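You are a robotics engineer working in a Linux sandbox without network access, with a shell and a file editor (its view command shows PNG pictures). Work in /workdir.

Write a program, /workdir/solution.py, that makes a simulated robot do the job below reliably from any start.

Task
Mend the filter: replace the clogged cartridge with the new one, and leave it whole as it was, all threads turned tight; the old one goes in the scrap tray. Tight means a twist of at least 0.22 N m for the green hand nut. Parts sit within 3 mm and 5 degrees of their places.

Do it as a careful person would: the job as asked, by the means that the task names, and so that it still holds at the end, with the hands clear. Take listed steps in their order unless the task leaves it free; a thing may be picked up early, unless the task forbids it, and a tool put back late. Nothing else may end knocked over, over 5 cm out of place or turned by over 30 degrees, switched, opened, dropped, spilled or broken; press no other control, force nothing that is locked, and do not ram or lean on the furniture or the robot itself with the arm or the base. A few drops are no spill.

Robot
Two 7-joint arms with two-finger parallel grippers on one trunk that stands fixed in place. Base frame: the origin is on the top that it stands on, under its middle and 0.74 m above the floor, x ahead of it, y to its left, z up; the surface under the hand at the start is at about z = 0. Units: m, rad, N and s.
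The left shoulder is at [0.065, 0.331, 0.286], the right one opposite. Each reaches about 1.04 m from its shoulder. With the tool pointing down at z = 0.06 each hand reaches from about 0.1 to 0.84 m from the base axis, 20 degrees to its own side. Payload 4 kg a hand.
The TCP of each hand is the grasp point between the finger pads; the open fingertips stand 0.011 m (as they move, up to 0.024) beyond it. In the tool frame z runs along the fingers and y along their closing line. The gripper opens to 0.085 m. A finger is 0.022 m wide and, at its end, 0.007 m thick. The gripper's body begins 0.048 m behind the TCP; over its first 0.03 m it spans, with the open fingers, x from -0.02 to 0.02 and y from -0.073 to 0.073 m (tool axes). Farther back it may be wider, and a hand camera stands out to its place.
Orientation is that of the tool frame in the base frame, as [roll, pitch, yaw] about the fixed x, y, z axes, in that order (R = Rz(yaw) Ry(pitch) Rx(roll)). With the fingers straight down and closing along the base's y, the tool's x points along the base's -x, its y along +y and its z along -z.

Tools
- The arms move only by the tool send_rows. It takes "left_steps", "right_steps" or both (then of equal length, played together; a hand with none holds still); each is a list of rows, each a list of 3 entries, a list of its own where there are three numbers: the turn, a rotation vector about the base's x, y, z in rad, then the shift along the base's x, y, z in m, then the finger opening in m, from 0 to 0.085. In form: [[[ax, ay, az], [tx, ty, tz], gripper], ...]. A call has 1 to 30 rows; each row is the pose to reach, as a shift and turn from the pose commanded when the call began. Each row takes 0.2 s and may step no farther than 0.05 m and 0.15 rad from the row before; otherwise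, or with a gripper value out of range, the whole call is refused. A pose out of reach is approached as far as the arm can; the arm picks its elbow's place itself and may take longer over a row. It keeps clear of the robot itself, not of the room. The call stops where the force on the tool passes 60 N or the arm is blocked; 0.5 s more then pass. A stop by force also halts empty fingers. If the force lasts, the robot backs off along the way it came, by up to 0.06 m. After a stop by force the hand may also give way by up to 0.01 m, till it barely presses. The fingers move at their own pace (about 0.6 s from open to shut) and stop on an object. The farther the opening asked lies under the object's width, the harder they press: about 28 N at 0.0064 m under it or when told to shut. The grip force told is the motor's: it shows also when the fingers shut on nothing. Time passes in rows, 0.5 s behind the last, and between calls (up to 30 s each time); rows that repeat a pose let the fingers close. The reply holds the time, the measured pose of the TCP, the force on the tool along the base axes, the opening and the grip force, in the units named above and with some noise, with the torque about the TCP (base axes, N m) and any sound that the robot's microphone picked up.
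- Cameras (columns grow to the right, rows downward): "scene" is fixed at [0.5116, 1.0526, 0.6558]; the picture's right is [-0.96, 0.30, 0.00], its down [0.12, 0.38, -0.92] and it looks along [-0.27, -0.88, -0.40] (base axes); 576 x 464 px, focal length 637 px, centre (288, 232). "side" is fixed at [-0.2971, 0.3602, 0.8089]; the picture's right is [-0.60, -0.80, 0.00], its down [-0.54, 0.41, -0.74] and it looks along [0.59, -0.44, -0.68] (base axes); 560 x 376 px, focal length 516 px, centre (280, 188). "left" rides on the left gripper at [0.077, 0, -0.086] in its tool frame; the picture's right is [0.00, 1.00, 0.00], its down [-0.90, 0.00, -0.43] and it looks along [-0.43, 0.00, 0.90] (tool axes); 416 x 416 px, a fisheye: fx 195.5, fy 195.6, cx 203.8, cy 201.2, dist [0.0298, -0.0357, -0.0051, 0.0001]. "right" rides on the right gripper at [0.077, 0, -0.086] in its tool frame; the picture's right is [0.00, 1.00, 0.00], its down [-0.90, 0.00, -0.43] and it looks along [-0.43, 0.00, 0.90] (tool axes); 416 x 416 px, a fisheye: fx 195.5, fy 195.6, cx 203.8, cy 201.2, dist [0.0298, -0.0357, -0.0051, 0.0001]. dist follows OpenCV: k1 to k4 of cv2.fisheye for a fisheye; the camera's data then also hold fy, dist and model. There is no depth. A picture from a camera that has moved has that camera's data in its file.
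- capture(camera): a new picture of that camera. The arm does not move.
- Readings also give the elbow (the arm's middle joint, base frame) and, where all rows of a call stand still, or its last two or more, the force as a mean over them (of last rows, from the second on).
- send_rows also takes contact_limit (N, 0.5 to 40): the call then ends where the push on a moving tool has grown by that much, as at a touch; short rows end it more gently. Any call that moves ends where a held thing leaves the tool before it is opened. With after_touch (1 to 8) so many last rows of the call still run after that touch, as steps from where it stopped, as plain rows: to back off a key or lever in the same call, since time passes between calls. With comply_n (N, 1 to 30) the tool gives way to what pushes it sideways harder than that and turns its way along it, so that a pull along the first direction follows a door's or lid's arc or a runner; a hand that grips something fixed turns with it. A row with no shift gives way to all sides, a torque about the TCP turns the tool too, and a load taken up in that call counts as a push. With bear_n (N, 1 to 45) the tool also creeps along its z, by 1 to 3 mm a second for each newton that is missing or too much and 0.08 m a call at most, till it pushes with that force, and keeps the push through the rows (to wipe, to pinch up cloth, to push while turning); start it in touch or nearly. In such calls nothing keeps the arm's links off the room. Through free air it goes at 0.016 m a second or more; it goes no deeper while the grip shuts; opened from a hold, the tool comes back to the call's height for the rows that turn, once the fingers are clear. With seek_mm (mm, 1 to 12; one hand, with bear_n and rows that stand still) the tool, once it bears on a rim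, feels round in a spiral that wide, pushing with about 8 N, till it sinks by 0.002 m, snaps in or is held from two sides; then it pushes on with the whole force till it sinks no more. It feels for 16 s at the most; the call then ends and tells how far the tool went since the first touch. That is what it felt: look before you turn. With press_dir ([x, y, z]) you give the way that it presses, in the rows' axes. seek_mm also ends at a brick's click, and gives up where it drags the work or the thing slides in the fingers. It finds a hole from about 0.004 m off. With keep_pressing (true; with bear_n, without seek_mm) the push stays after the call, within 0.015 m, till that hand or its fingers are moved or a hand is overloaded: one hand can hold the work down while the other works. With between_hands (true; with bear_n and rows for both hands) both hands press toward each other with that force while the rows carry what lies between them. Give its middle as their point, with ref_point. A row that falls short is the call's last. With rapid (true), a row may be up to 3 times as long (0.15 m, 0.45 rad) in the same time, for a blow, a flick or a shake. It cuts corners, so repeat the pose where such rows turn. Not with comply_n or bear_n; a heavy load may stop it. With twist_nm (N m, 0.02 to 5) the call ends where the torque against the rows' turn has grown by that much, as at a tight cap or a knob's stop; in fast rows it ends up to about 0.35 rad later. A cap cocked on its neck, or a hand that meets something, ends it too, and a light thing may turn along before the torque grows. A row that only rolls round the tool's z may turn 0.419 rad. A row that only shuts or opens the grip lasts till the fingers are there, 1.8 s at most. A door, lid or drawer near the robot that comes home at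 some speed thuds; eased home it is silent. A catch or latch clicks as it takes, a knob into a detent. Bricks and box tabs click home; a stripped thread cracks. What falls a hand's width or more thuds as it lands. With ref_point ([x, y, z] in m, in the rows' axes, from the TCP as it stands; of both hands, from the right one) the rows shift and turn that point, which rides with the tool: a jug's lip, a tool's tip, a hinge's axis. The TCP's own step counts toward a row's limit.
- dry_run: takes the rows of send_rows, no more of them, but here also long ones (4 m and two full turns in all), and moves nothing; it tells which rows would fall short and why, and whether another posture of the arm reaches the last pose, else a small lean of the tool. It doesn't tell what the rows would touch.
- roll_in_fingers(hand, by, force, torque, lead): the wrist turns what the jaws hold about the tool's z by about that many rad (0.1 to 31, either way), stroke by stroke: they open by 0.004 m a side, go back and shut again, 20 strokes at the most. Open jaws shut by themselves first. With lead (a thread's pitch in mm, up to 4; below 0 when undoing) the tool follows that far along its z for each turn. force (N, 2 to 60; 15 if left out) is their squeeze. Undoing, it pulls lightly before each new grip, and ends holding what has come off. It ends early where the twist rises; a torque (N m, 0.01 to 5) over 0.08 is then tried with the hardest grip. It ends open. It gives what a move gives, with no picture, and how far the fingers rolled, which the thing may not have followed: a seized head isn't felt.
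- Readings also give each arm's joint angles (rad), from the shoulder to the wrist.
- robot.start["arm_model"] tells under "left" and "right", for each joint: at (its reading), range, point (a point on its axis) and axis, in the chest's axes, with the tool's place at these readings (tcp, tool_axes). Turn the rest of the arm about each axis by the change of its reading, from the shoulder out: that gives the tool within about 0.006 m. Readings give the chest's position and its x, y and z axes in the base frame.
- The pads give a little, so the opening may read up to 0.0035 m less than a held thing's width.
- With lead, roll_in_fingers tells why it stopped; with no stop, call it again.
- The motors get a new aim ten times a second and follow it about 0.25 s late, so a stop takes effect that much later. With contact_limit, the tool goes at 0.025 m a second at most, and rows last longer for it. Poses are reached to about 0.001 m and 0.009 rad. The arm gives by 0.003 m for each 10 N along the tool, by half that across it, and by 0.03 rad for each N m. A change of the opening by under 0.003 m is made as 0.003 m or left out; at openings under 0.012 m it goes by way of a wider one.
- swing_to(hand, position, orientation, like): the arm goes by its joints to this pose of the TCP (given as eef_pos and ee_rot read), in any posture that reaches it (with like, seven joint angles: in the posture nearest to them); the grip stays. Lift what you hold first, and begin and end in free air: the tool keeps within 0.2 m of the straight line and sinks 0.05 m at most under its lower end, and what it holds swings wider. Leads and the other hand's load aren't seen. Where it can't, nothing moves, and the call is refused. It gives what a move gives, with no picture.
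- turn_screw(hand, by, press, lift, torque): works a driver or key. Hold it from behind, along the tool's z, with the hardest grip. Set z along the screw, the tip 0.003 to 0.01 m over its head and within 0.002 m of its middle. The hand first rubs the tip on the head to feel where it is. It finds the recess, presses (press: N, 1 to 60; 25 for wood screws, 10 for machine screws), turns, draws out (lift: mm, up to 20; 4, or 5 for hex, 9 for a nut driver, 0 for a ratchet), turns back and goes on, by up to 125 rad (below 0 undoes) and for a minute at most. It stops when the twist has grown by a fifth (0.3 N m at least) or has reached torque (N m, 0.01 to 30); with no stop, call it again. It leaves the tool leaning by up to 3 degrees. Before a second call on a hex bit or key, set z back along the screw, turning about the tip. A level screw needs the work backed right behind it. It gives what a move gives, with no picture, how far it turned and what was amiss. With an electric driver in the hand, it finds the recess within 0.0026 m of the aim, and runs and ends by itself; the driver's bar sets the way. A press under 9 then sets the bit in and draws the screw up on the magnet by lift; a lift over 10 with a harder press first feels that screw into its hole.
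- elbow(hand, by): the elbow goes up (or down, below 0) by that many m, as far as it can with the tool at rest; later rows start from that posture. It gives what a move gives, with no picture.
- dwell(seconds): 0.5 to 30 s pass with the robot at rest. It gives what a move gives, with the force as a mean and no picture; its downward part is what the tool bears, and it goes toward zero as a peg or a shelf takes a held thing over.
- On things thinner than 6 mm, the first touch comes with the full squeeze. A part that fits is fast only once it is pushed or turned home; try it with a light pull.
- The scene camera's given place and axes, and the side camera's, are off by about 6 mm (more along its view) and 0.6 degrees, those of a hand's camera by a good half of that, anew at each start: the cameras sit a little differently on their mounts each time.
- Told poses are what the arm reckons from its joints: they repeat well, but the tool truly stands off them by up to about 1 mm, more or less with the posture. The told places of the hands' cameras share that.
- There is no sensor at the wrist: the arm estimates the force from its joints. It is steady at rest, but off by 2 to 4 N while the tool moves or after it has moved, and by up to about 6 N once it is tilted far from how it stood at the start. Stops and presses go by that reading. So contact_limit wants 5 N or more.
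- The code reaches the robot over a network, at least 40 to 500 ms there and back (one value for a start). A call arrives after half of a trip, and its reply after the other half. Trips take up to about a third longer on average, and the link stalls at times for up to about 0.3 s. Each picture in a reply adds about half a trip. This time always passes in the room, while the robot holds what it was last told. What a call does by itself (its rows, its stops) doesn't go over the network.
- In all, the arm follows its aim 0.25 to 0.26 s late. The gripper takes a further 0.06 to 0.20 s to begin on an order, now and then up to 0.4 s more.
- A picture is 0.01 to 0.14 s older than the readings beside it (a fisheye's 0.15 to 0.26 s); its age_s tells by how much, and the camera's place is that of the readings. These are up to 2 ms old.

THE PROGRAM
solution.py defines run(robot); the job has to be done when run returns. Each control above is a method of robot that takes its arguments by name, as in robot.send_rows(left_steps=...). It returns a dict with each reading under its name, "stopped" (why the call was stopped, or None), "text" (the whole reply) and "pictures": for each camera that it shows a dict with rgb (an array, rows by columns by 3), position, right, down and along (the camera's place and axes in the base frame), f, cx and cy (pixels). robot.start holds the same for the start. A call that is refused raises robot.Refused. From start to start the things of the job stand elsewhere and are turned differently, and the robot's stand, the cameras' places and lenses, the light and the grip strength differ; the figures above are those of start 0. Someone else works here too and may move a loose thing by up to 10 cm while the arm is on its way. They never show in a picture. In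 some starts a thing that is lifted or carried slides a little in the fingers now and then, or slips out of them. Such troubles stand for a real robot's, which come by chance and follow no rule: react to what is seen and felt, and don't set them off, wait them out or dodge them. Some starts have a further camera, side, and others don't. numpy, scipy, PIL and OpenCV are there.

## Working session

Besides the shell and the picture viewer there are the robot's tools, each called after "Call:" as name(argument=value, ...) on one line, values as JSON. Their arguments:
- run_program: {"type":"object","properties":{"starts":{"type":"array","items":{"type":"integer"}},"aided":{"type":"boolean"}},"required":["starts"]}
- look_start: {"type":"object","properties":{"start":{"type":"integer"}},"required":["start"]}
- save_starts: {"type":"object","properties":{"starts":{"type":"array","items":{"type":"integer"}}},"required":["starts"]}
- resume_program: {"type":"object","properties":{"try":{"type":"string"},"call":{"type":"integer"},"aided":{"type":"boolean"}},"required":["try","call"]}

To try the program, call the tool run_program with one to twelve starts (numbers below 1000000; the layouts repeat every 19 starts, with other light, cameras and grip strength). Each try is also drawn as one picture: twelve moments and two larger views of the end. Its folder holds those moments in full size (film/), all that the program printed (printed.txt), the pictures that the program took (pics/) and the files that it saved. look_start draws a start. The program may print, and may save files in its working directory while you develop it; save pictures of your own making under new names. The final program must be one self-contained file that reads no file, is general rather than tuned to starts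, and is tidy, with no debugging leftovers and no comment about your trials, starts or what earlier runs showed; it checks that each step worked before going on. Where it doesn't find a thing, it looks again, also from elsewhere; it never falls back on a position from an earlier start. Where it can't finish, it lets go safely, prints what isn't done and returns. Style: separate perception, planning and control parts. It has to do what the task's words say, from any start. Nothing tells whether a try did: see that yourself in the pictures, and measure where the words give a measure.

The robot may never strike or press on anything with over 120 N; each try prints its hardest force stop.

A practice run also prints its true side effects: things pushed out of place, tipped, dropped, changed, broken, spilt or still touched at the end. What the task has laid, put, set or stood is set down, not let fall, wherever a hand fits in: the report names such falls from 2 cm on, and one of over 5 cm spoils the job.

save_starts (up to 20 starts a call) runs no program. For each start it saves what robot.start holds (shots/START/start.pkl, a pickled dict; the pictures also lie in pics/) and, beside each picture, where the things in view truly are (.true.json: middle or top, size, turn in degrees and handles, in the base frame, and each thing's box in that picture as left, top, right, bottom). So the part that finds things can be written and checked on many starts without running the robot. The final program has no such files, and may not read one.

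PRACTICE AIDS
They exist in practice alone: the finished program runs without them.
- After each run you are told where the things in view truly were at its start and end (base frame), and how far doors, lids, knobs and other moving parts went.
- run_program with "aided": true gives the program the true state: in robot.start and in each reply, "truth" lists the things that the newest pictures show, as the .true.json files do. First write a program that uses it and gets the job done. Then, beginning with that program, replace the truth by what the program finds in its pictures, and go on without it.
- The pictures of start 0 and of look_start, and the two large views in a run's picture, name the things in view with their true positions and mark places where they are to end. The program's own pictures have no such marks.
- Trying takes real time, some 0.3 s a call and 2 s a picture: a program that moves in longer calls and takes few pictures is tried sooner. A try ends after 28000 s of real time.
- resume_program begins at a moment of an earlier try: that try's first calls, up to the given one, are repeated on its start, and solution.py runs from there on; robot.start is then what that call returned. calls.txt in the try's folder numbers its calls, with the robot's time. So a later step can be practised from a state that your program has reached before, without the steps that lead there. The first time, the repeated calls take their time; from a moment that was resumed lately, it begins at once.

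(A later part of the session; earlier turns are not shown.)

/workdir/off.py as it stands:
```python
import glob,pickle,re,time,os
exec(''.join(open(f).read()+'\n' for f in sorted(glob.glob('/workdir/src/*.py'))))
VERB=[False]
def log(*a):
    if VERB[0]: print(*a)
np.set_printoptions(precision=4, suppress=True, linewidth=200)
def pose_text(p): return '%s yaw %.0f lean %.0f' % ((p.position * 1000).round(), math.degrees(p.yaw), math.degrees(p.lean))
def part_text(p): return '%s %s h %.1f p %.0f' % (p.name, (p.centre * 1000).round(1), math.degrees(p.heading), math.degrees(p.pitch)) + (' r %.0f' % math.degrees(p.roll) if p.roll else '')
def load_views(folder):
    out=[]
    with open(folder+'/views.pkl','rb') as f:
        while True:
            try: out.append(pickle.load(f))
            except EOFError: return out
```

```bash
cd /workdir && cat src/d_planning.py
```

```text
# ---------------------------------------------------------------------------------------------
# Planning
# ---------------------------------------------------------------------------------------------

SIDES = {"left": 1, "right": -1}
WIDEST = 0.085             # finger opening
CAMERA_OFFSET = 0.077      # of a hand's camera from the tool's axis
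CAMERA_BEHIND = 0.086      # the TCP
WRIST_BEHIND = 0.31        # of the wrist from the TCP
UPPER_ARM, FOREARM = 0.4208, 0.3143
ROLL_RANGE = 2.6           # of the yaw, to either side of the neutral one
STEEPEST = 1.0             # lean of the hand
CARRY_HEIGHTS = (0.135, 0.16, 0.18, 0.2, 0.25, 0.3)      # of the lowest point of hand and load
AMPLE = 0.03               # clearance beyond which more is no better
OWN_REACH, OWN_WIDTH = 0.47, 0.425      # ahead and to each side: the room that the robot takes up anyway


def shoulder(side):
    return np.array([0.06, 0.33 * SIDES[side], 0.286])


def neutral_yaw(side, point):
    """The yaw at which the last joint is in the middle of its range."""
    return heading_of(point - shoulder(side)) + math.pi


@dataclass(frozen=True)
class Pose:
    """A pose of the TCP. The fingers close at right angles to the yaw, the back of the hand
    leans toward the yaw, and the camera stands on the other side. The yaw is not wrapped."""
    position: np.ndarray
    yaw: float
    lean: float = 0.0

    @classmethod
    def of(cls, side, position, yaw, lean=0.0):
        neutral = neutral_yaw(side, position)
        return cls(position, neutral + wrap(yaw - neutral), lean)

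    @property
    def axes(self):
        (cos, sin, _), (ahead, up, _) = level(self.yaw), level(self.lean)
        return np.array([[-cos * ahead, -sin, -cos * up], [-sin * ahead, cos, -sin * up], [up, 0.0, -ahead]])

    def shifted(self, offset):
        return replace(self, position=self.position + offset)

    def at(self, z):
        return replace(self, position=at_height(self.position, z))

    def place(self, spheres):
        """Spheres that are given in the tool's axes, in the base frame."""
        return np.c_[self.position + spheres[:, :3] @ self.axes.T, spheres[:, 3]]


def path(poses, step, turn):
    """Poses from the first (left out) through the others, at most a step and a turn apart."""
    filled = []
    for a, b in zip(poses, poses[1:]):
        count = math.ceil(max(np.linalg.norm(b.position - a.position) / step,
                              math.hypot(b.yaw - a.yaw, b.lean - a.lean) / turn, 1))
        filled += [Pose(a.position + t * (b.position - a.position), a.yaw + t * (b.yaw - a.yaw),
                        a.lean + t * (b.lean - a.lean)) for t in np.arange(1, count + 1) / count]
    return filled


def within_reach(side, pose):
    span = np.linalg.norm(pose.position - WRIST_BEHIND * pose.axes[:, 2] - shoulder(side))
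    return 0.24 < span < 0.69 and abs(pose.yaw - neutral_yaw(side, pose.position)) < ROLL_RANGE


def elbow_out(side, pose):
    """How far to its side the elbow stands, with its bulk and with room for it to wander."""
    wrist = pose.position - WRIST_BEHIND * pose.axes[:, 2] - shoulder(side)
    span, plane = np.linalg.norm(wrist), level(heading_of(wrist))
    bend = math.acos(min(1.0, (UPPER_ARM ** 2 + span ** 2 - FOREARM ** 2) / (2 * UPPER_ARM * span)))
    elbow = shoulder(side) + plane * UPPER_ARM * math.sin(math.acos(wrist[2] / span) - bend)
    return SIDES[side] * elbow[1] + 0.045 + 0.08 * plane[0] ** 2


def finger_reach(opening):
    """How far the fingertips stand beyond the TCP."""
    return 0.024 - 0.013 * (opening / WIDEST) ** 2.5


@cache
def hand_spheres(opening):
    """Rows of x, y, z and radius, in the tool's axes, that roughly fill the hand."""
    spheres = [(0, 0, -0.068, 0.02), (0, 0, -0.11, 0.042), (0, 0, -0.15, 0.042), (-0.03, 0, -0.095, 0.03),
               (0.055, 0, -0.1, 0.028), (0.08, 0, -0.1, 0.028)]
    spheres += [(0, 0, -behind, 0.048) for behind in (0.19, 0.23, 0.27, WRIST_BEHIND)]
    for sign in (1, -1):
        finger = sign * (opening / 2 + 0.004)
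        spheres += [(x, finger, finger_reach(opening) - behind, 0.006)
                    for x in (-0.005, 0.005) for behind in (0.006, 0.018)]
        spheres += [(0, finger + sign * 0.008, -behind, 0.02) for behind in (0.035, 0.055, 0.075)]
        spheres += [(0, finger, -0.012, 0.013), (0.06, sign * 0.025, -0.145, 0.028)]
    return np.array(spheres)


def lowest(spheres):
    return np.min(spheres[:, 2] - spheres[:, 3])


def opening_for(part):
    return part.shape.width + 0.02


def hover_over(part, grasp):
    """The pose from which a part is measured before it is taken."""
    camera = grasp.axes[2] @ [CAMERA_OFFSET, 0.0, -CAMERA_BEHIND]
    return grasp.at(max(part.top + 0.13 - camera, grasp.position[2] + 0.06))


@dataclass
class Hold:
    """How a part sits in the hand, and how it is to be put down: as near to upright as a lean of
    the hand can bring it."""
    part: Part
    offset: np.ndarray     # of its centre, in the tool's axes
    spheres: np.ndarray    # in the tool's axes
    twist: float           # its heading less the hand's yaw
    lean: float            # of the hand when it is put down
    pitch: float           # of the part when it is put down

    @classmethod
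    def of(cls, part, grasp):
        spheres = part.spheres()
        spheres[:, :3] = (spheres[:, :3] - grasp.position) @ grasp.axes
        offset = (part.centre - grasp.position) @ grasp.axes
        sense = math.copysign(1, grasp.lean) if part.looks_round else math.cos(part.heading - grasp.yaw)
        for pitch in (UPRIGHT, LYING) if abs(sense) > 0.95 else ():
            lean = grasp.lean - np.sign(sense) * (part.pitch - pitch)
            hold = cls(part, offset, spheres, math.pi * (sense < 0), lean, pitch)
            put, _ = hold.putting("left", np.zeros(3), 0.0)
            if abs(lean) <= STEEPEST and lowest(put.place(hand_spheres(opening_for(part)))) > 0.001:
                return hold
        return cls(part, offset, spheres, part.heading - grasp.yaw, grasp.lean, part.pitch)

    def putting(self, side, place, yaw):
        """The hand's pose that sets the part's foot on the place, and the part as it then rests."""
        rest = self.part.resting(place, yaw + self.twist, self.pitch)
        position = rest.centre - Pose(place, yaw, self.lean).axes @ self.offset
        return Pose.of(side, position, yaw, self.lean), rest


def grasp_of(side, part, yaw, lean=0.0, along=0.0):
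    """The pose in which the fingers close on the part, so far along it from its middle, with their
    tips clear of what it rests on."""
    point = part.centre + along * part.line
    if part.upright:
        point = at_height(point, part.foot + part.shape.grip)
    grasp = Pose.of(side, point, yaw, lean)
    floor = point[2] - replace(part, pitch=UPRIGHT).half_height if part.shape is YOKE and part.pitch else part.foot
    tips = point[2] - finger_reach(part.width) * math.cos(lean) - 0.011 * abs(math.sin(lean))
    return grasp.shifted(-grasp.axes[:, 2] * max(0.0, floor + 0.002 - tips) / math.cos(lean))


def palm_is_clear(part, grasp):
    palm, spheres = grasp.place(hand_spheres(WIDEST)[:6]), part.spheres()
    gaps = np.linalg.norm(palm[:, None, :3] - spheres[:, :3], axis=2) - palm[:, None, 3] - spheres[:, 3]
    return gaps.min() > 0.004


@dataclass
class Option:
    cost: float
    side: str
    pose: Pose
    rest: Part = None      # the part as it rests while the hand is in this pose
    opening: float = None  # of the fingers on the way there, if they are empty
    push: np.ndarray = None      # the way that shut fingers go from there


class Bench:
    """What stands where, and the poses and ways that keep clear of it. Obstacles are upright
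    cylinders: rows of x, y, radius and top. Where the table ends, there may be a wall."""

    def __init__(self, studs, table, tray):
        self.studs, self.table, self.tray = studs, table, tray
        both = np.mean(list(studs.values()), axis=0)
        self.centre, self.heading = at_height(both.mean(0), 0.0), heading_of(both[1] - both[0])
        self.parts = []
        self.failures = []     # poses in which a grasp has failed
        self.width = {side: max(OWN_WIDTH, table.extent([0, sign, 0])) for side, sign in SIDES.items()}
        self.fixed = np.r_[self.robot_stand(), self.filter_base(), self.foreign_things(), self.walls()]

    @staticmethod
    def robot_stand():
        columns = [(*shoulder(side)[:2], 0.05, 0.45) for side in SIDES]
        bracket = [(x, y, 0.015, 0.11) for x in np.arange(0.062, -0.11, -0.015) for y in (-0.014, 0.014)]
        mast = [(x, 0, 0.02, 0.2 - 5 * x) for x in np.arange(-0.1, 0.01, 0.02)]
        return np.array([(0, 0, 0.049, 0.06), *columns, *bracket, *mast])

    def filter_base(self):
        rows = [(0, 0, 0.037, 0.05), (0, 0, BORE_RADIUS, 0.075)]
        for sign in (1, -1):
            rows += [(sign * STUD_SPACING / 2, 0, 0.006, STUD_TOP),
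                     (0, sign * 0.045, 0.012, 0.04), (0, sign * 0.062, 0.012, 0.042)]
            rows += [(along, sign * 0.033, 0.018, PLATE_TOP) for along in np.linspace(-0.058, 0.058, 7)]
        axes = np.array([level(self.heading), level(self.heading + math.pi / 2)])
        rows = np.array(rows)
        return np.c_[(self.centre + rows[:, :2] @ axes)[:, :2], rows[:, 2:]]

    def foreign_things(self):
        places, depths = self.table.grid[::4, ::4], self.table.foreign[::4, ::4]
        shell = (depths > 0) & (depths < 0.14)
        tops = np.where(depths > 0.04, 0.28, 2 * depths + 0.01)
        return np.c_[places[shell][:, :2], np.full(shell.sum(), 0.012), tops[shell]]

    def walls(self):
        """As cylinders that are wide enough to be nearly flat."""
        radius, ahead = 5.0, max(OWN_REACH, self.table.extent([1, 0, 0]))
        return np.array([(ahead + radius, 0.0, radius, 2.0),
                         *[(0.25, sign * (self.width[side] + radius), radius, 2.0) for side, sign in SIDES.items()]])

    def obstacles(self, without=None):
        rim = self.tray.centre + rectangle(TRAY_SIDE, TRAY_SIDE, "red").turned(self.tray.heading).points
        rows = [(*point[:2], 0.007, TRAY_RIM) for point in rim]
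        for part in self.parts:
            if part is not without and not part.lost:
                rows += [(x, y, radius, part.foot + 2 * part.half_height) for x, y, _, radius in part.spheres()]
                rows.append((*part.centre[:2], PIN_RADIUS, part.top))
        return np.r_[self.fixed, rows]

    @staticmethod
    def clearance(spheres, obstacles):
        near = obstacles[np.all(abs(obstacles[:, :2] - spheres[:, :2].mean(0)) - obstacles[:, 2:3]
                                < np.ptp(spheres[:, :2], axis=0) + 0.12, axis=1)]
        aside = np.linalg.norm(spheres[:, None, :2] - near[:, :2], axis=2) - near[:, 2]
        above = spheres[:, None, 2] - near[:, 3]
        gaps = np.hypot(np.maximum(aside, 0), np.maximum(above, 0)) - spheres[:, None, 3]
        return gaps.min(initial=1.0)

    def effort(self, side, pose, opening, obstacles):
        """How awkward a pose is; infinite where it is out of reach or touches something."""
        if not within_reach(side, pose) or elbow_out(side, pose) > self.width[side]:
            return math.inf
        hand = pose.place(hand_spheres(opening))
        gap = self.clearance(hand, obstacles)
        if gap < 0.001 or lowest(hand) < 0.0005:
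            return math.inf
        return (0.05 * abs(pose.yaw - neutral_yaw(side, pose.position)) + max(0.0, 1 - gap / AMPLE)
                + 0.3 * max(0.0, 1 - self.clearance(hand[:6], obstacles) / (2 * AMPLE)))

    def seat(self, part, side):
        """The part as it is when fitted, as this arm's readings place it."""
        studs = self.studs[side]
        place = studs.mean(0) if part.stud is None else studs[part.stud]
        return part.resting(at_height(place, part.shape.seat), heading_of(studs[1] - studs[0]))

    def on_filter(self, part):
        seat = self.seat(part, "left")
        return (not part.lost and part.upright and apart(part.centre, seat.centre) < 0.008
                and part.foot > seat.foot - 0.005)

    def stands_free(self, part):
        """Whether the part stands on the table or in the tray, and touches nothing."""
        return (part.upright and abs(part.foot - self.ground(part.centre)) < 0.001
                and self.clearance(part.spheres(), self.obstacles(part)) > 0)

    def ground(self, point):
        """The height of what a thing at this point rests on."""
        along, across = (abs((point - self.centre) @ level(self.heading + turn)) for turn in (0, math.pi / 2))
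        if along < PLATE_LENGTH / 2 and across < PLATE_WIDTH / 2:
            return PLATE_TOP
        return TRAY_FLOOR if self.tray.holds(point) else 0.0

    def in_sight(self, part, eye):
        """Whether nothing that is known stands between the eye and the part."""
        ray = np.linspace(at_height(part.centre, part.top), eye, 40)
        return self.on_filter(part) or self.clearance(np.c_[ray, np.full(len(ray), 0.002)], self.obstacles()) > 0

    def yaws(self, count=24):
        return self.heading + np.linspace(0, 2 * math.pi, count, endpoint=False)

    def grasps(self, part, preferred):
        """The ways to take the part, also with the fingers less wide and less deep where it is cramped."""
        shape, fitted = part.shape, self.on_filter(part)
        yaws = [part.heading + half + skew for half in (0, math.pi) for skew in ((0,) if fitted else (0, 0.25, -0.25))]
        if part.looks_round or shape is NUT:
            yaws = part.heading + np.linspace(0, 2 * math.pi, 24, endpoint=False)
        leans = (0.0,) if fitted else (0.0, 0.3, -0.3, 0.45, -0.45, 0.6, -0.6, 0.8, -0.8, STEEPEST)
        end = (shape.length or shape.height) / 2 - 0.012
        alongs = (0.0,) if fitted or part.looks_round else (0.004,) if shape is NUT else (0.0, 0.025, -0.025, end, -end)
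        rests = [part, part.flipped()] if shape is CARTRIDGE and not part.looks_round else [part]
        obstacles, options = self.obstacles(part), []
        for rest, yaw, lean, along, side in itertools.product(rests, yaws, leans, alongs, SIDES):
            for snug in (0.0, 0.005):
                pose, opening = grasp_of(side, rest, yaw, lean, along).shifted(snug * UP), opening_for(part) - 2 * snug
                cost = self.effort(side, pose, opening, obstacles)
                if cost < math.inf and palm_is_clear(rest, pose):
                    cost += self.drawback(rest, pose, along) + 0.8 * (side != preferred) + 4 * bool(snug)
                    options.append(Option(cost, side, pose, replace(rest), opening))
                    break
        return options

    def drawback(self, part, grasp, along):
        """The cost of a grasp after which the part has to be taken again, of one that is askew to
        its sides, and of one like those that have failed."""
        if part.roll:
            cost = 3 + abs(grasp.lean)
        elif part.pitch == UPRIGHT:
            cost = (1 + 4 * abs(grasp.lean) if grasp.lean else 0) + 3 * bool(along)
        else:
            cost = 2 * Hold.of(part, grasp).pitch + 0.3 * abs(abs(grasp.lean) - 0.8)
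        if part.shape is NUT or not part.looks_round:
            cost += 1.5 * abs(wrap(grasp.yaw - part.heading, LOBE if part.looks_round else math.pi))
        return cost + 2 * (abs(along) > 0.03) + 2 * self.failed_like(grasp)

    def failed_like(self, pose):
        return sum(np.linalg.norm(failed.position - pose.position) < 0.02
                   and np.linalg.norm(failed.axes - pose.axes) < 0.6 for failed in self.failures)

    def pushes(self, part, preferred):
        """The ways to tip the yoke off its edge, and, as a last resort, to push a part out into the open."""
        obstacles, spheres, options = self.obstacles(part), part.spheres(), []
        if part.foot > 0.035:
            return []
        tips = at_height(part.centre, min(part.centre[2] + 0.004, part.foot + 0.02))
        for turn, length in itertools.product(range(4), (0.03, 0.06)):
            ahead = level(part.heading + turn * math.pi / 2)
            gaps = [self.clearance(spheres + [*(share * length * ahead), 0.0], obstacles) for share in (0, 0.5, 1)]
            tipping = part.roll and turn % 2
            if (gaps[1] < min(gaps[0], 0.0) - 0.003 or gaps[2] < min(gaps[0] + 0.005, 0.005 if tipping else AMPLE)
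                    or not self.table.is_inside(part.centre + (length + 0.05) * ahead)):
                continue
            behind = np.max(spheres[:, 3] - (spheres[:, :3] - part.centre) @ ahead) + 0.018
            for side, yaw, lean in itertools.product(SIDES, part.heading + np.arange(4) * math.pi / 2, (0, 0.4, -0.4)):
                pose = Pose.of(side, tips - behind * ahead, yaw, lean)
                pose, push = pose.shifted(-finger_reach(0.0) * pose.axes[:, 2]), (length + 0.008) * ahead
                cost = (self.effort(side, pose, 0.0, self.obstacles()) + self.effort(side, pose.shifted(push), 0.0, obstacles)) / 2
                cost += 7 * (not tipping) + abs(lean) + length - min(gaps[2] / AMPLE, 1.0) + 0.8 * (side != preferred)
                options.append(Option(cost + 2 * self.failed_like(pose), side, pose, replace(part), 0.0, push))
        return options

    def ways_to_get(self, part, preferred):
        options = self.grasps(part, preferred) + self.pushes(part, preferred)
        return [option for option in options if option.cost < math.inf]

    def blocker(self, part):
        """The nearest loose part on the table that keeps the hands from this one, or None."""
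        loose = [other for other in self.parts if other is not part and not other.lost
                 and other.foot < 0.01 and not self.tray.holds(other.centre)]
        for other in sorted(loose, key=lambda other: apart(other.centre, part.centre)):
            cleared = copy(self)
            cleared.parts = [kept for kept in self.parts if kept is not other]
            if cleared.ways_to_get(part, None) and self.grasps(other, None):
                return other
        return None

    def puts(self, hold, side, place, yaws):
        """The ways to set the held part on a place."""
        obstacles, options = self.obstacles(hold.part), []
        for yaw in yaws:
            pose, rest = hold.putting(side, place, yaw)
            options.append(Option(self.effort(side, pose, opening_for(hold.part), obstacles), side, pose, rest))
        return options

    def spots(self, hold, side):
        """The ways to put the held part aside: on bare table, near the filter, away from the other
        things, and where the same hand can take it again straight from above."""
        part, obstacles = hold.part, self.obstacles(hold.part)

        def free_round(spheres):
            return min(self.clearance(spheres, obstacles), np.min(self.table.room_at(spheres) - spheres[:, 3]))

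        def cramp(free):
            return 1.5 * max(0.0, 1 - free / max(2 * AMPLE, part.shape.height))

        ranked = []
        for place in self.table.grid[self.table.room > 0.03][::11]:
            stretch, way = apart(place, shoulder(side)), apart(place, self.centre)
            if 0.25 < stretch < 0.64 and place[0] > shoulder(side)[0] and not self.tray.holds(place):
                crowding = sum(max(0.0, 1 - apart(place, other.centre) / (0.07 + max(part.shape.height, other.top)))
                               for other in self.parts if other is not part and other.foot < 0.01)
                squeeze = max(0.29 - stretch, 0.22 - min(apart(place, shoulder(other)) for other in SIDES))
                cost = 2 * way + crowding + 10 * max(0.0, way - 0.33, squeeze, stretch - 0.55)
                ranked.append((cost + cramp(free_round(np.array([[*place, 0.03]]))), cost, place))
        options = []
        for _, cost, place in sorted(ranked, key=lambda entry: entry[0]):
            if len(options) > 400:
                break
            for option in self.puts(hold, side, place, self.yaws(8)):
                free = free_round(option.rest.spheres())
                if free > 0.008 and option.cost < math.inf:
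                    option.cost += cost + cramp(free) + min(3.0, self.righting(side, option.rest, obstacles))
                    options.append(option)
        return options

    def righting(self, side, part, obstacles):
        """How awkward it is to take a part that lies, so as to stand it up."""
        if part.pitch != LYING:
            return 0.0
        along = max(0.004, part.shape.height / 2 - 0.025)
        return min(self.effort(side, grasp_of(side, part, part.heading + turn, lean, along), opening_for(part), obstacles)
                   for turn, lean in ((0.0, 0.8), (math.pi, -0.6)))

    def lookouts(self, side, point, height):
        """The ways to have the camera over a point, with the TCP at this height."""
        obstacles = self.obstacles()
        poses = [Pose.of(side, at_height(point + offset * level(yaw), height), yaw)
                 for yaw in self.yaws(12) for offset in (CAMERA_OFFSET, 0.0, 2 * CAMERA_OFFSET)]
        return [Option(self.effort(side, pose, WIDEST, obstacles)
                       + 12 * abs(apart(pose.position, point) - CAMERA_OFFSET), side, pose, opening=WIDEST)
                for pose in poses]

    def route(self, start, goal, opening, hold=None):
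        """Up, across and down to the goal: the lowest of a few such ways that has ample clearance."""
        body = hand_spheres(opening) if hold is None else np.r_[hand_spheres(opening), hold.spheres]
        obstacles = self.obstacles(hold and hold.part)
        hang = max(pose.position[2] - lowest(pose.place(body)) for pose in path([start, start, goal], 1.0, 0.2))
        routes = []
        for height, detour in itertools.product(CARRY_HEIGHTS if hold else CARRY_HEIGHTS[3:], (0.0, 0.08)):
            z = height + hang
            first, last = (pose.at(max(z, pose.position[2])) for pose in (start, goal))
            middle = Pose((first.position + last.position) / 2 + detour * level(0.0),
                          (first.yaw + last.yaw) / 2, (first.lean + last.lean) / 2)
            across = [first, middle, last] if detour else [first, last]
            gap = min(self.clearance(pose.place(body), obstacles) for pose in path(across, 0.03, 0.3))
            routes.append((min(gap, 0.02), [*across, goal]))
            if gap >= 0.02:
                break
        return max(routes, key=lambda route: route[0])[1]
```

```bash
cd /workdir && cat src/e_control.py; sed -n 1,260p src/f_job.py
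```

```text
# ---------------------------------------------------------------------------------------------
# Control
# ---------------------------------------------------------------------------------------------

LINKS = np.array([UPPER_ARM, FOREARM, WRIST_BEHIND])
PARKED = (0.05, -0.1, 0.6, 1.65)                # the first, second, fourth and sixth joints
READY = (0.45, 0.05, 1.25, math.pi - 1.3)
TOUCH = 6.0                # N that count as a touch
ROWS_PER_CALL = 20


class Arm:
    """One arm with its hand and camera."""

    def __init__(self, robot, side):
        self.robot, self.side = robot, side
        self.mount = np.zeros(6)
        self.opening = WIDEST
        self.hold = None
        self.width = OWN_WIDTH     # how far to its side there is room for the elbow
        self.read(robot.start)

    def read(self, reply):
        def reading(name):
            return np.array(reply[f"{self.side}_{name}"], float)

        self.position, self.elbow = reading("eef_pos"), reading("elbow")
        self.axes = Rotation.from_euler("xyz", reading("ee_rot")).as_matrix()
        self.gap = float(reading("finger_gap"))
        self.twist = reading("torque")[2]  # dbg
        yaw = math.atan2(-self.axes[0, 1], self.axes[1, 1])
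        rough = neutral_yaw(self.side, self.position) - SIDES[self.side] * reading("joint angles")[6]
        self.pose = Pose(self.position, rough + wrap(yaw - rough),
                         math.atan2(-self.axes[:, 2] @ level(yaw), -self.axes[2, 2]))
        self.stopped = reply.get("stopped")
        note_reply(self, reply)  # dbg

    def call(self, control, **arguments):
        try:
            return getattr(self.robot, control)(**arguments)
        except self.robot.Refused as refusal:
            raise Trouble(f"the {self.side} arm refused a move: {refusal}") from refusal

    def send(self, rows, **limits):
        self.read(self.call("send_rows", **{f"{self.side}_steps": rows}, **limits))
        if self.hold and not self.holds(self.hold.part):
            part, self.hold = self.hold.part, None
            part.lose(self.position)
            raise Trouble(f"the {part.name} slipped out of the fingers")

    def holds(self, part):
        return (-0.003 if part.upright else -0.0065) < self.gap - part.width < 0.012

    def rows(self, poses, position, axes):
        return [[Rotation.from_matrix(pose.axes @ axes.T).as_rotvec().tolist(),
                 (pose.position - position).tolist(), self.opening] for pose in poses]

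    def follow(self, way, step, settle, **limits):
        """Go through the poses; False where it was stopped or fell short."""
        poses = path([self.pose, *way], step, 0.13) + [way[-1]] * settle
        position, axes = self.position, self.axes
        for first in range(0, len(poses), ROWS_PER_CALL):
            some = poses[first:first + ROWS_PER_CALL]
            self.send(self.rows(some, position, axes), **limits)
            position, axes = some[-1].position, some[-1].axes
            if self.stopped or np.linalg.norm(self.position - position) > 0.012:
                return False
        return True

    def move(self, *way, settle=0):
        """Go through free air."""
        if not self.follow(way, 0.035, settle):
            raise Trouble(f"the {self.side} arm did not get where it was sent ({self.stopped})")

    def feel(self, goal, step=0.003, limit=TOUCH):
        """Go slowly toward the goal; True if it touched something on the way."""
        return not self.follow([goal], step, 0, contact_limit=limit)

    def reaches(self, way):
        """Whether the arm can go this way, and has room for its elbow."""
        out = max(elbow_out(self.side, pose) for pose in path(way[:1] + way, 0.03, 0.3))
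        if out > max(self.width, elbow_out(self.side, self.pose.at(way[0].position[2])) + 0.005):
            return False
        rows = self.rows(path([self.pose, *way], 0.3, 1.0), self.position, self.axes)
        text = self.call("dry_run", **{f"{self.side}_steps": rows})["text"]
        if "every row is in reach" not in text: log("    dry", text[:200])  # dbg
        return "every row is in reach" in text

    def fingers(self, opening):
        self.opening = opening
        self.send([[[0, 0, 0], [0, 0, 0], opening]] * 2)

    def roll(self, angle):
        """Turn about the vertical."""
        count = max(1, math.ceil(abs(angle) / 0.41))
        self.send([[[0, 0, angle * (row + 1) / count], [0, 0, 0], self.opening] for row in range(count)])

    def look(self):
        return View(self.call("capture", camera=self.side)["pictures"][self.side], self.mount)

    def rise(self):
        """Get above all things. Where the hand cannot go straight up, it is drawn in and uprighted."""
        for share in (0.0, 0.5, 1.0):
            if self.position[2] > 0.32:
                return
            outward = level(heading_of(self.position - shoulder(self.side)))
            place = self.position + share * (0.35 - apart(self.position, shoulder(self.side))) * outward
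            self.follow([Pose(at_height(place, 0.33), self.pose.yaw, (1 - share) * self.pose.lean)], 0.035, 0)
            if self.stopped:
                break
        if self.position[2] < 0.25:
            raise Trouble(f"the {self.side} arm cannot rise ({self.stopped})")

    def swing(self, posture):
        """Rise, and go to a posture in which the whole arm stands in one upright plane."""
        self.rise()
        inward, *bends = posture
        heading, slopes = -SIDES[self.side] * inward, np.cumsum(bends)
        position = shoulder(self.side) + level(heading) * (LINKS @ np.sin(slopes)) + UP * (LINKS @ np.cos(slopes))
        axes = Pose(position, heading + math.pi, math.pi - slopes[-1]).axes
        self.read(self.call("swing_to", hand=self.side, position=position.tolist(),
                            orientation=Rotation.from_matrix(axes).as_euler("xyz").tolist(),
                            like=[inward, bends[0], 0, bends[1], 0, bends[2], 0]))
        if np.linalg.norm(self.position - position) > 0.03:
            raise Trouble(f"the {self.side} arm could not swing round ({self.stopped})")

    def mind_elbow(self):
        """Bring the elbow back over the arm if it has wandered sideways."""
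        wrist = self.position - WRIST_BEHIND * self.axes[:, 2]
        sideways = level(heading_of(wrist - shoulder(self.side)) + math.pi / 2)
        if abs((self.elbow - shoulder(self.side)) @ sideways) > 0.1:
            log("    elbow", self.elbow)  # dbg
            self.read(self.call("elbow", hand=self.side, by=0.2))
# ---------------------------------------------------------------------------------------------
# The job
# ---------------------------------------------------------------------------------------------

FIRST_LOOKS = [(0.26, 0.0), (0.26, 0.15), (0.26, -0.15), (0.4, 0.0), (0.18, 0.0), (0.4, 0.2), (0.4, -0.2)]
STROKE = 4 * LOBE
MOST_STROKES = 16
SQUEEZE = 0.01             # of the opening under a part's width, for the full grip
SPIRAL = [np.zeros(3)] * 2 + [radius * level(2 * math.pi * index / count)
                              for radius, count in ((0.0018, 6), (0.0036, 10)) for index in range(count)]


class Mender:
    """One arm works at a time, while the other is parked."""

    def __init__(self, robot):
        self.arms = {side: Arm(robot, side) for side in SIDES}
        self.arm = self.main = self.bench = None
        unknown = np.zeros(3)
        self.nuts = [Part(f"{which} nut", NUT, "green", unknown, stud=index)
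                     for index, which in enumerate(("right", "left"))]
        self.yoke = Part("yoke", YOKE, "blue", unknown)
        self.bell = Part("bell", BELL, "light", unknown)
        self.old = Part("clogged cartridge", CARTRIDGE, "brown", unknown)
        self.new = Part("new cartridge", CARTRIDGE, "light", unknown, lost=True)

    def steps(self):
        return [("look at the bench", self.survey, None),
                *[(f"take off the {part.name}", self.take_off, part) for part in (*self.nuts, self.yoke, self.bell)],
                ("scrap the clogged cartridge", self.scrap, self.old),
                *[(f"fit the {part.name}", self.fit, part) for part in (self.new, self.bell, self.yoke)],
                *[(f"screw on the {nut.name}", self.screw_on, nut) for nut in self.nuts],
                *[(f"check that the {nut.name} is tight", self.retighten, nut) for nut in self.nuts],
                ("check that the clogged cartridge is in the tray", self.check_scrap, self.old)]

    def persist(self, step, part):
        """Do a step; after a mishap, free the hand and begin it again."""
        for attempts_left in reversed(range(6)):
            try:
                return step(part) if part else step()
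            except Trouble as trouble:
                print(f"Trouble: {trouble}.")
                log("TROUBLE", trouble)  # dbg
                self.free_hand()
                if not attempts_left:
                    raise

    def free_hand(self):
        """Set down whatever is held, open the fingers, and rise."""
        arm = self.arm
        with suppress(Trouble):
            if arm and arm.hold:
                self.put_aside()
        with suppress(Trouble):
            if arm and arm.hold:
                arm.feel(arm.pose.at(0.02))
                arm.hold.part.lose(arm.position)
                arm.hold = None
            if arm:
                arm.fingers(min(WIDEST, arm.gap + 0.025))
                arm.move(arm.pose.at(max(arm.position[2], 0.23)))

    def withdraw(self):
        with suppress(Trouble):
            if self.arm:
                self.arm.swing(PARKED)

    # ----- getting about

    def use(self, side):
        arm = self.arms[side]
        if arm is not self.arm:
            for other in self.arms.values():
                if other is not arm:
                    other.swing(PARKED)
            self.arm = None
            arm.swing(READY)
            self.arm = arm
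        return arm

    def go(self, options, what, standoff=lambda pose: pose):
        """Go to the standoff of the cheapest option that an arm reaches, and give that option.
        An arm that reaches none of its best options from where it is starts afresh from its ready posture."""
        options = sorted((option for option in options if option.cost < math.inf), key=lambda option: option.cost)
        for side in dict.fromkeys(option.side for option in options):
            arm, own = self.use(side), [option for option in options if option.side == side]
            best = [option for option in own[:20] if option.cost < own[0].cost + 0.8]
            for index, option in enumerate(best + own[:60]):
                if index == len(best):
                    log("    afresh")  # dbg
                    arm.swing(READY)
                opening = arm.opening if arm.hold else option.opening
                way = self.bench.route(arm.pose, standoff(option.pose), opening, arm.hold)
                if arm.reaches([*way, option.pose]):
                    log("  go", what, side, "cost %.2f" % option.cost, pose_text(option.pose), len(way))  # dbg
                    arm.move(way[0])
                    arm.mind_elbow()
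                    arm.opening = opening
                    arm.move(*way[1:], settle=2)
                    return option
        raise Unreachable(f"no hand gets to {what}")

    def look_at(self, point, height):
        sides = [self.arm.side] if self.arm.hold else SIDES
        options = [replace(option, cost=option.cost + 2 * (side != self.arm.side))
                   for side in sides for option in self.bench.lookouts(side, point, height)]
        self.go(options, "a lookout")
        return self.arm.look()

    # ----- finding things

    def survey(self):
        """Find the filter with each hand's camera and calibrate that on it; then map the bench."""
        studs, views = {}, []
        for side in ("right", "left"):
            studs[side], high = self.study_filter(self.use(side))
            views += high
        centre = studs["left"].mean(0)
        tray = find_tray(views, centre, 0.35)
        self.bench = Bench(studs, TableMap(views, centre), tray or Tray(centre, 0.0))
        self.bench.parts = [*self.nuts, self.yoke, self.bell, self.old, self.new]
        for side, arm in self.arms.items():
            arm.width = self.bench.width[side]
        for part in self.bench.parts[:-1]:
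            part.become(self.bench.seat(part, self.arm.side))
        if not tray:
            self.locate_tray()
        self.main = max(SIDES, key=lambda side: apart(shoulder(side), self.bench.tray.centre))
        self.new.lose(centre)
        for _, guess in guesses(views, self.new, UPRIGHT, self.bench.centre, 0.35)[:1]:
            self.new.become(guess)
        if self.new.lost:
            self.search(self.new)
        log("survey", studs, self.bench.tray, self.main, self.new.centre)  # dbg

    @staticmethod
    def study_filter(arm):
        """Gives the studs' tops, and views of the bench from high up."""
        def view(point, height, yaw, offset=CAMERA_OFFSET):
            goal = Pose.of(arm.side, at_height(point, height) + offset * level(yaw), yaw)
            if not (within_reach(arm.side, goal) and arm.reaches([goal])):
                return []
            arm.move(goal, settle=2)
            return [arm.look()]

        arm.opening, sign = WIDEST, SIDES[arm.side]
        for point in FIRST_LOOKS:
            high = view(point, 0.36, math.pi)
            studs = find_studs(high[0]) if high else None
            if studs is None:
                continue
            centre = studs.mean(0)
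            neutral = neutral_yaw(arm.side, centre)
            for yaw in (math.pi, sign * math.pi / 2):
                high += view(centre + [0.06, -0.2 * sign, 0], 0.36, yaw)
            arm.move(Pose(at_height(centre, 0.36), neutral + 2.2 * sign))
            close = [seen for turn in (2.2, 0.75, -0.75, -2.2)
                     for seen in view(centre, 0.225, neutral + turn * sign, 0.03)]
            high += view(centre, 0.34, neutral - 2.0 * sign, 0.03)
            calibration = calibrate([high[0], *close, high[-1]], studs)
            if calibration:
                arm.mount, studs = calibration
                for seen in high:
                    seen.set_mount(arm.mount)
                return studs, high
        raise Trouble("the filter is not to be seen")

    def places_to_look(self, near):
        yield at_height(near, 0.0)
        for distance, turn in itertools.product((0.12, 0.27), (0.0, 2.1, -2.1, 1.05, -1.05, math.pi)):
            point = at_height(near, 0.0) + distance * level(turn)
            if point[0] > 0.05 or self.bench.table.room_at(point) > 0.03:
                yield point

    def locate_tray(self):
        for point in self.places_to_look(self.bench.tray.centre):
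            with suppress(Unreachable):
                tray = find_tray([self.look_at(point, 0.33)], point, 0.2)
                if tray:
                    self.bench.tray = tray
                    return
        raise Trouble("the scrap tray is not to be seen")

    def search(self, part):
        """Look for a lost part from above, first where it was last, then round about: on the filter
        and on the table, upright and toppled. Have a close look at the likeliest finds."""
        seat, tried = self.bench.seat(part, self.arm.side), []
        over_seat = at_height(seat.centre, seat.foot + THREAD_LENGTH * (part.shape is NUT))
        for point in self.places_to_look(part.centre):
            with suppress(Unreachable):
                view = self.look_at(point, 0.3)
                found = guesses([view], part, UPRIGHT, over_seat, 0.03) + guesses([view], part, UPRIGHT, point, 0.35)
                if part.shape is not YOKE:
                    found += guesses([view], part, LYING, point, 0.35)
                found = [(share, guess) for share, guess in found if self.bench.in_sight(guess, view.eye)]
                looks = len(tried) + 2
                for share, guess in sorted(found, key=lambda entry: -entry[0]):
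                    if len(tried) < looks and not any(np.linalg.norm(guess.centre - other.centre) < 0.01 for other in tried):
                        tried.append(guess)
                        log("  guess %.2f" % share, part_text(guess))  # dbg
                        if self.inspect(part, guess):
                            return
        raise Trouble(f"the {part.name} is not to be seen")

    def inspect(self, part, guess):
        """Look at a find from two sides; True if it is the part."""
        foot = at_height(guess.centre, max(guess.foot, self.bench.ground(guess.centre)))
        across = 0.055 * level(guess.heading + math.pi / 2)
        with suppress(Unreachable):
            views = [self.look_at(foot + aside, max(0.17, guess.top + 0.07)) for aside in (across, -across)]
            seen = recognise(views, guess.resting(foot, guess.heading, guess.pitch))
            if seen and all(np.linalg.norm(seen.centre - other.centre) > 0.02 for other in self.bench.parts
                            if other.shape is part.shape and not other.lost):
                log("  found", part_text(seen))  # dbg
                part.become(seen)
        return not part.lost

    def sight(self, part):
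        """Look whether the part is about where it is thought to be, and note where exactly."""
        seen = measure(self.arm.look(), part)
        log("  sight", part_text(part), "->", seen and part_text(seen))  # dbg
        if seen:
            part.become(seen)
        else:
            part.lose(part.centre)
        return seen is not None

    # ----- taking and putting

    def approach(self, part):
        """Hover over the part until it is seen to be under the hand; gives the pose to grasp it in.
        A part that cannot be taken as it rests is pushed first, or its neighbour is put aside."""
        for _ in range(6):
            if part.lost:
                self.search(part)
            options = self.bench.ways_to_get(part, self.main)
            blocker = None if options else self.bench.blocker(part)
            if blocker:
                self.bench.table.rule_out(blocker.centre, 0.07)
                self.take_off(blocker)
                continue
            option = self.go(options, f"the {part.name}", lambda pose: hover_over(part, pose))
            part.become(option.rest)
            if option.push is not None:
                self.push(part, option)
            elif not self.sight(part):
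                self.bench.failures.append(option.pose)
            elif apart(part.centre, option.rest.centre) < 0.006:
                turn = 0.0 if part.looks_round else part.heading - option.rest.heading
                return replace(option.pose.shifted(part.centre - option.rest.centre), yaw=option.pose.yaw + turn)
        raise Trouble(f"the {part.name} is not where it was seen")

    def push(self, part, option):
        arm, hover = self.arm, self.arm.pose
        log("  push", part_text(part), option.push)  # dbg
        self.bench.failures.append(option.pose)
        part.lose(part.centre + option.push)
        if not arm.feel(option.pose, 0.005):
            arm.feel(option.pose.shifted(option.push))
            arm.move(arm.pose.shifted(-0.15 * option.push))
```

```bash
cd /workdir && sed -n 261,520p src/f_job.py; python t16.py 023_start36 023_start27 023_start33 023_start23 023_start21 023_start34
```

```text
        arm.move(arm.pose.at(hover.position[2]))

    def grip(self, part, grasp):
        arm = self.arm
        arm.move(grasp, settle=1)
        arm.fingers(part.width - SQUEEZE)
        if part.roll:
            part.roll = math.pi / 2 if arm.gap < (YOKE.height + YOKE.width) / 2 else 0.0
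        if not arm.holds(part):
            self.miss(part, grasp, "did not close on")

    def miss(self, part, grasp, how):
        self.bench.failures.append(grasp)
        part.lose(part.centre)
        raise Trouble(f"the fingers {how} the {part.name}")

    def close_on(self, part):
        grasp = self.approach(part)
        if self.arm.feel(grasp, 0.005, 8.0):
            if self.arm.position[2] > grasp.position[2] + 0.006:
                self.miss(part, grasp, "met something on their way to")
            grasp = grasp.at(self.arm.position[2] + 0.002)
        self.grip(part, grasp)

    def pick(self, part):
        """Take the part as it rests, and free it from the filter if it is on it. True if it is then
        held so squarely that it can be fitted."""
        self.close_on(part)
        arm, fitted = self.arm, self.bench.on_filter(part)
        aside = (part.centre + UP * (part.shape.grip - part.half_height) - arm.position) @ arm.axes
        square = fitted or (self.bench.stands_free(part) and abs(arm.pose.lean) < 0.1 and np.all(abs(aside) < 0.004))
        if fitted and part.shape is NUT:
            self.unscrew(part)
        else:
            part.centre = part.centre - aside[1] * at_height(arm.axes[:, 1], 0.0)
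            seen = self.seen_in_hand(part) if square else None
            log("  in hand", part_text(part), "->", seen and part_text(seen))  # dbg
            part.become(seen or part)
            arm.hold = Hold.of(part, arm.pose)
        if fitted and arm.feel(arm.pose.shifted(UP * max(0.002, part.shape.entry + 0.005 - part.foot)), 0.005, 15.0):
            arm.hold = None
            part.lose(part.centre)
            raise Trouble(f"the {part.name} sticks")
        return square

    def seen_in_hand(self, part):
        """The top of the bell is too much in the hand's shadow to be measured there."""
        return None if part.shape is BELL else measure(self.arm.look(), part)

    def pick_upright(self, part):
        """Take the part upright and straight from above; stand it on a better spot first if need be."""
        for _ in range(5):
            if self.pick(part):
                return
            self.put_aside()
        raise Trouble(f"the {part.name} cannot be taken upright")

    def lower(self, pose, past=0.004):
        """Feel down to a pose in which the held part should rest; gives how far short it stopped."""
        self.arm.feel(pose.shifted(-past * UP))
        log("  lower short %.1f" % ((self.arm.position[2] - pose.position[2]) * 1000), self.arm.stopped)  # dbg
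        return self.arm.position[2] - pose.position[2]

    def set_down(self, option):
        """Set the held part down from above. False, still holding it, if something is in the way
        or nothing is there to bear it."""
        if self.arm.feel(option.pose.shifted(0.03 * UP), 0.005) or self.lower(option.pose, 0.012) < -0.009:
            return False
        self.let_go(option.rest)
        return True

    def let_go(self, rest):
        """Open the fingers, rise, and see that the part stays as it should."""
        arm, part = self.arm, self.arm.hold.part
        arm.hold = None
        part.become(rest)
        arm.fingers(opening_for(part))
        arm.move(hover_over(part, arm.pose), settle=2)
        if part.upright:
            self.sight(part)
        else:
            part.lose(part.centre)

    def put_aside(self):
        arm, part = self.arm, self.arm.hold.part
        for _ in range(4):
            option = self.go(self.bench.spots(arm.hold, arm.side), "a free spot",
                             lambda pose: pose.shifted(0.13 * UP))
            if self.set_down(option):
                if part.lost:
                    self.search(part)
                return
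            self.bench.table.rule_out(option.rest.centre, 0.06)
        raise Trouble(f"there is no spot for the {part.name}")

    def insert(self, part, foot):
        """Lower the held part into its seat until its foot is about at this height. Where it lands
        on a rim, try again a little to each side. Gives the part as it then rests."""
        arm = self.arm
        seat = self.bench.seat(part, arm.side)
        yaws = [seat.heading, seat.heading + math.pi] if part.shape.length else self.bench.yaws()
        option = self.go(self.bench.puts(arm.hold, arm.side, at_height(seat.centre, foot), yaws),
                         "the filter", lambda pose: pose.shifted(UP * (part.shape.entry + 0.02 - foot)))
        arm.feel(option.pose.shifted(UP * (part.shape.entry - foot + 0.002)), 0.005)
        for offset in SPIRAL:
            pose = option.pose.shifted(offset)
            above = arm.position[2] + 0.003
            arm.move(arm.pose.at(above), pose.at(above), settle=1)
            short = self.lower(pose)
            if short < (part.shape.entry - foot) / 3:
                if part.shape is BELL and short > 0.002:
                    self.centre_over_seat(part, seat)
                return option.rest
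            seen = self.seen_in_hand(option.rest)
            log("  seated?", part_text(option.rest), "->", seen and part_text(seen))  # dbg
            if seen and apart(seen.centre, seat.centre) < 0.002:
                return option.rest
        raise Trouble(f"the {part.name} does not go into its seat")

    def centre_over_seat(self, part, seat):
        """Grip the part that stands on the rim of its seat from two sides in turn, so that it sinks
        in when it is let go."""
        arm = self.arm
        hold, arm.hold = arm.hold, None
        part.become(seat)
        between_studs = arm.pose.yaw - wrap(arm.pose.yaw - seat.heading, math.pi)
        for turn in (math.pi / 4, -math.pi / 4):
            arm.fingers(opening_for(part))
            self.grip(part, Pose(at_height(seat.centre, arm.position[2]), between_studs + turn))
        arm.hold = hold

    # ----- turning nuts

    def regrip(self, nut, lobes, foot):
        """Open, turn by so many of the nut's lobes, and grip it again with its foot at this height."""
        arm = self.arm
        nut.become(nut.resting(at_height(self.bench.seat(nut, arm.side).centre, foot)))
        arm.fingers(opening_for(nut))
        arm.roll(lobes * LOBE)
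        self.grip(nut, grasp_of(arm.side, nut, arm.pose.yaw))

    def unscrew(self, nut):
        """Turn the gripped nut stroke by stroke until it follows a light pull."""
        arm = self.arm
        end = neutral_yaw(arm.side, nut.centre) + STROKE / 2
        for _ in range(MOST_STROKES):
            hold, turn = Hold.of(nut, arm.pose), end - arm.pose.yaw
            arm.roll(turn)
            height = arm.position[2]
            arm.move(arm.pose.shifted(0.004 * UP), settle=2)
            foot = min(nut.foot + THREAD_PITCH * turn / (2 * math.pi), NUT.seat + THREAD_LENGTH)
            log("  undo rise %.1f gap %.1f" % ((arm.position[2] - height) * 1000, arm.gap * 1000))  # dbg
            if arm.position[2] > height + 0.0018 and arm.holds(nut):
                nut.become(nut.resting(at_height(nut.centre, foot)))
                arm.hold = hold
                return
            self.regrip(nut, -round(STROKE / LOBE), foot)
        raise Trouble(f"the {nut.name} does not come off")

    def tighten(self, nut):
        """Turn the gripped nut down stroke by stroke, in short steps near its seat. It is tight once
        it stays behind and its lobes force the fingers apart: against the full grip, that takes
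        about twice the 0.22 N m that is asked."""
        arm = self.arm
        neutral = neutral_yaw(arm.side, nut.centre)
        for _ in range(MOST_STROKES):
            turn = max(0.0, arm.pose.yaw - neutral + STROKE / 2)
            steps = 1 if nut.foot > NUT.seat + THREAD_PITCH else math.ceil(turn / 0.3)
            narrowest = arm.gap
            for _ in range(steps):
                arm.roll(-turn / steps)
                narrowest = min(narrowest, arm.gap)
                log("  do up", pose_text(arm.pose), "twist %.2f gap %.1f" % (arm.twist, arm.gap * 1000), arm.stopped)  # dbg
                if arm.gap > narrowest + 0.0015:
                    return
            foot = max(nut.foot - THREAD_PITCH * turn / (2 * math.pi), NUT.seat)
            self.regrip(nut, round((neutral + STROKE / 2 - arm.pose.yaw - 0.3) / LOBE), foot)
        raise Trouble(f"the {nut.name} does not get tight")

    def leave_nut(self, nut):
        """Let go of the tightened nut and see that it is down on the yoke."""
        arm = self.arm
        seat = self.bench.seat(nut, arm.side)
        nut.become(seat)
        arm.fingers(opening_for(nut))
        arm.move(hover_over(nut, arm.pose), settle=2)
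        if not self.sight(nut) or apart(nut.centre, seat.centre) > 0.0016:
            raise Trouble(f"the {nut.name} is not seen down on the yoke")

    # ----- the steps

    def take_off(self, part):
        self.pick(part)
        self.put_aside()

    def scrap(self, part):
        try:
            self.pick_upright(part)
        except Unreachable:
            if self.arm.hold or part.lost or not self.bench.tray.holds(part.centre, 0.01):
                raise
            return
        arm, bench = self.arm, self.bench
        for _ in range(3):
            aim = at_height(bench.tray.centre, TRAY_FLOOR)
            option = self.go(bench.puts(arm.hold, arm.side, aim, bench.yaws()), "the tray",
                             lambda pose: pose.shifted(0.13 * UP))
            tray = find_tray([arm.look()], aim, 0.03)
            log("  tray", bench.tray, tray)  # dbg
            if not tray:
                self.locate_tray()
            elif tray.holds(aim, 0.04) and self.set_down(option):
                return
            else:
                bench.tray = tray
        raise Trouble(f"the {part.name} cannot be set into the tray")

    def check_scrap(self, part):
        self.locate_tray()
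        if part.lost or not self.sight(part):
            self.search(part)
        if not self.bench.tray.holds(part.centre, 0.01):
            self.scrap(part)

    def fit(self, part):
        self.pick_upright(part)
        self.let_go(self.insert(part, part.shape.seat))
        if part.lost or apart(part.centre, self.bench.seat(part, self.arm.side).centre) > 0.0025:
            raise Trouble(f"the {part.name} is not seen in its seat")

    def screw_on(self, nut):
        self.pick_upright(nut)
        nut.become(self.insert(nut, NUT.seat + THREAD_LENGTH))
        self.arm.hold = None
        self.tighten(nut)
        self.leave_nut(nut)

    def retighten(self, nut):
        self.close_on(nut)
        self.tighten(nut)
        self.leave_nut(nut)


def run(robot):
    mender = Mender(robot)
    steps = mender.steps()
    for index, (what, step, part) in enumerate(steps):
        log("STEP", what)  # dbg
        try:
            mender.persist(step, part)
        except Trouble:
            print("Not done: " + "; ".join(what for what, _, _ in steps[index:]) + ".")
            break
    else:
        print("The filter is mended.")
    mender.withdraw()Traceback (most recent call last):
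  File "/workdir/t16.py", line 31, in <module>
    ims=[draw(bench_of('runs/'+d),d) for d in sys.argv[1:]]
              ~~~~~~~~^^^^^^^^^^^
  File "/workdir/t16.py", line 9, in bench_of
    s=open(d+'/log.txt').read(); i=s.index('survey {'); t=s[i:s.index('STEP',i)]
                                                              ~~~~~~~^^^^^^^^^^
ValueError: substring not found
```

```bash
cd /workdir && sed -i "s/t=s\[i:s.index('STEP',i)\]/t=s[i:(s+'STEP').index('STEP',i)]/" t16.py && tail -c 700 runs/023_start36/log.txt; cat hooks/survey.py; python t16.py 023_start36 023_start27 023_start33 023_start23 023_start21 023_start34
```

```text
6.2 -15.  178. ]
 104.2       fit pale agree 1.00 swell 0.3 px 0.72
 104.2       match nut 0.99 [ 106.2 -129.8  178. ]
 104.2       fit pale agree 1.00 swell 0.6 px 1.34
 104.2       match nut 1.0 [106.2 -16.4 178. ]
 104.2       fit pale agree 1.00 swell 0.3 px 1.30
 104.2 survey {'right': array([[ 0.1112, -0.1259,  0.178 ],
       [ 0.1111, -0.0139,  0.178 ]]), 'left': array([[ 0.1113, -0.1265,  0.178 ],
       [ 0.1113, -0.0145,  0.178 ]])} Tray(centre=array([0.1977, 0.0975, 0.    ]), heading=np.float64(1.1519173063162575)) right [ 0.1352 -0.2122  0.048 ]
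 114.6         . left [427.7 311.9 810.8] yaw 177 lean 57 gap 85.2 gf 0.0 F [-0.2, -4.2, -2.3] tw 0.540 elb [0.02 0.34 0.7 ] q7 0.01  
_steps0=Mender.steps
Mender.steps=lambda self: _steps0(self)[:1]
```

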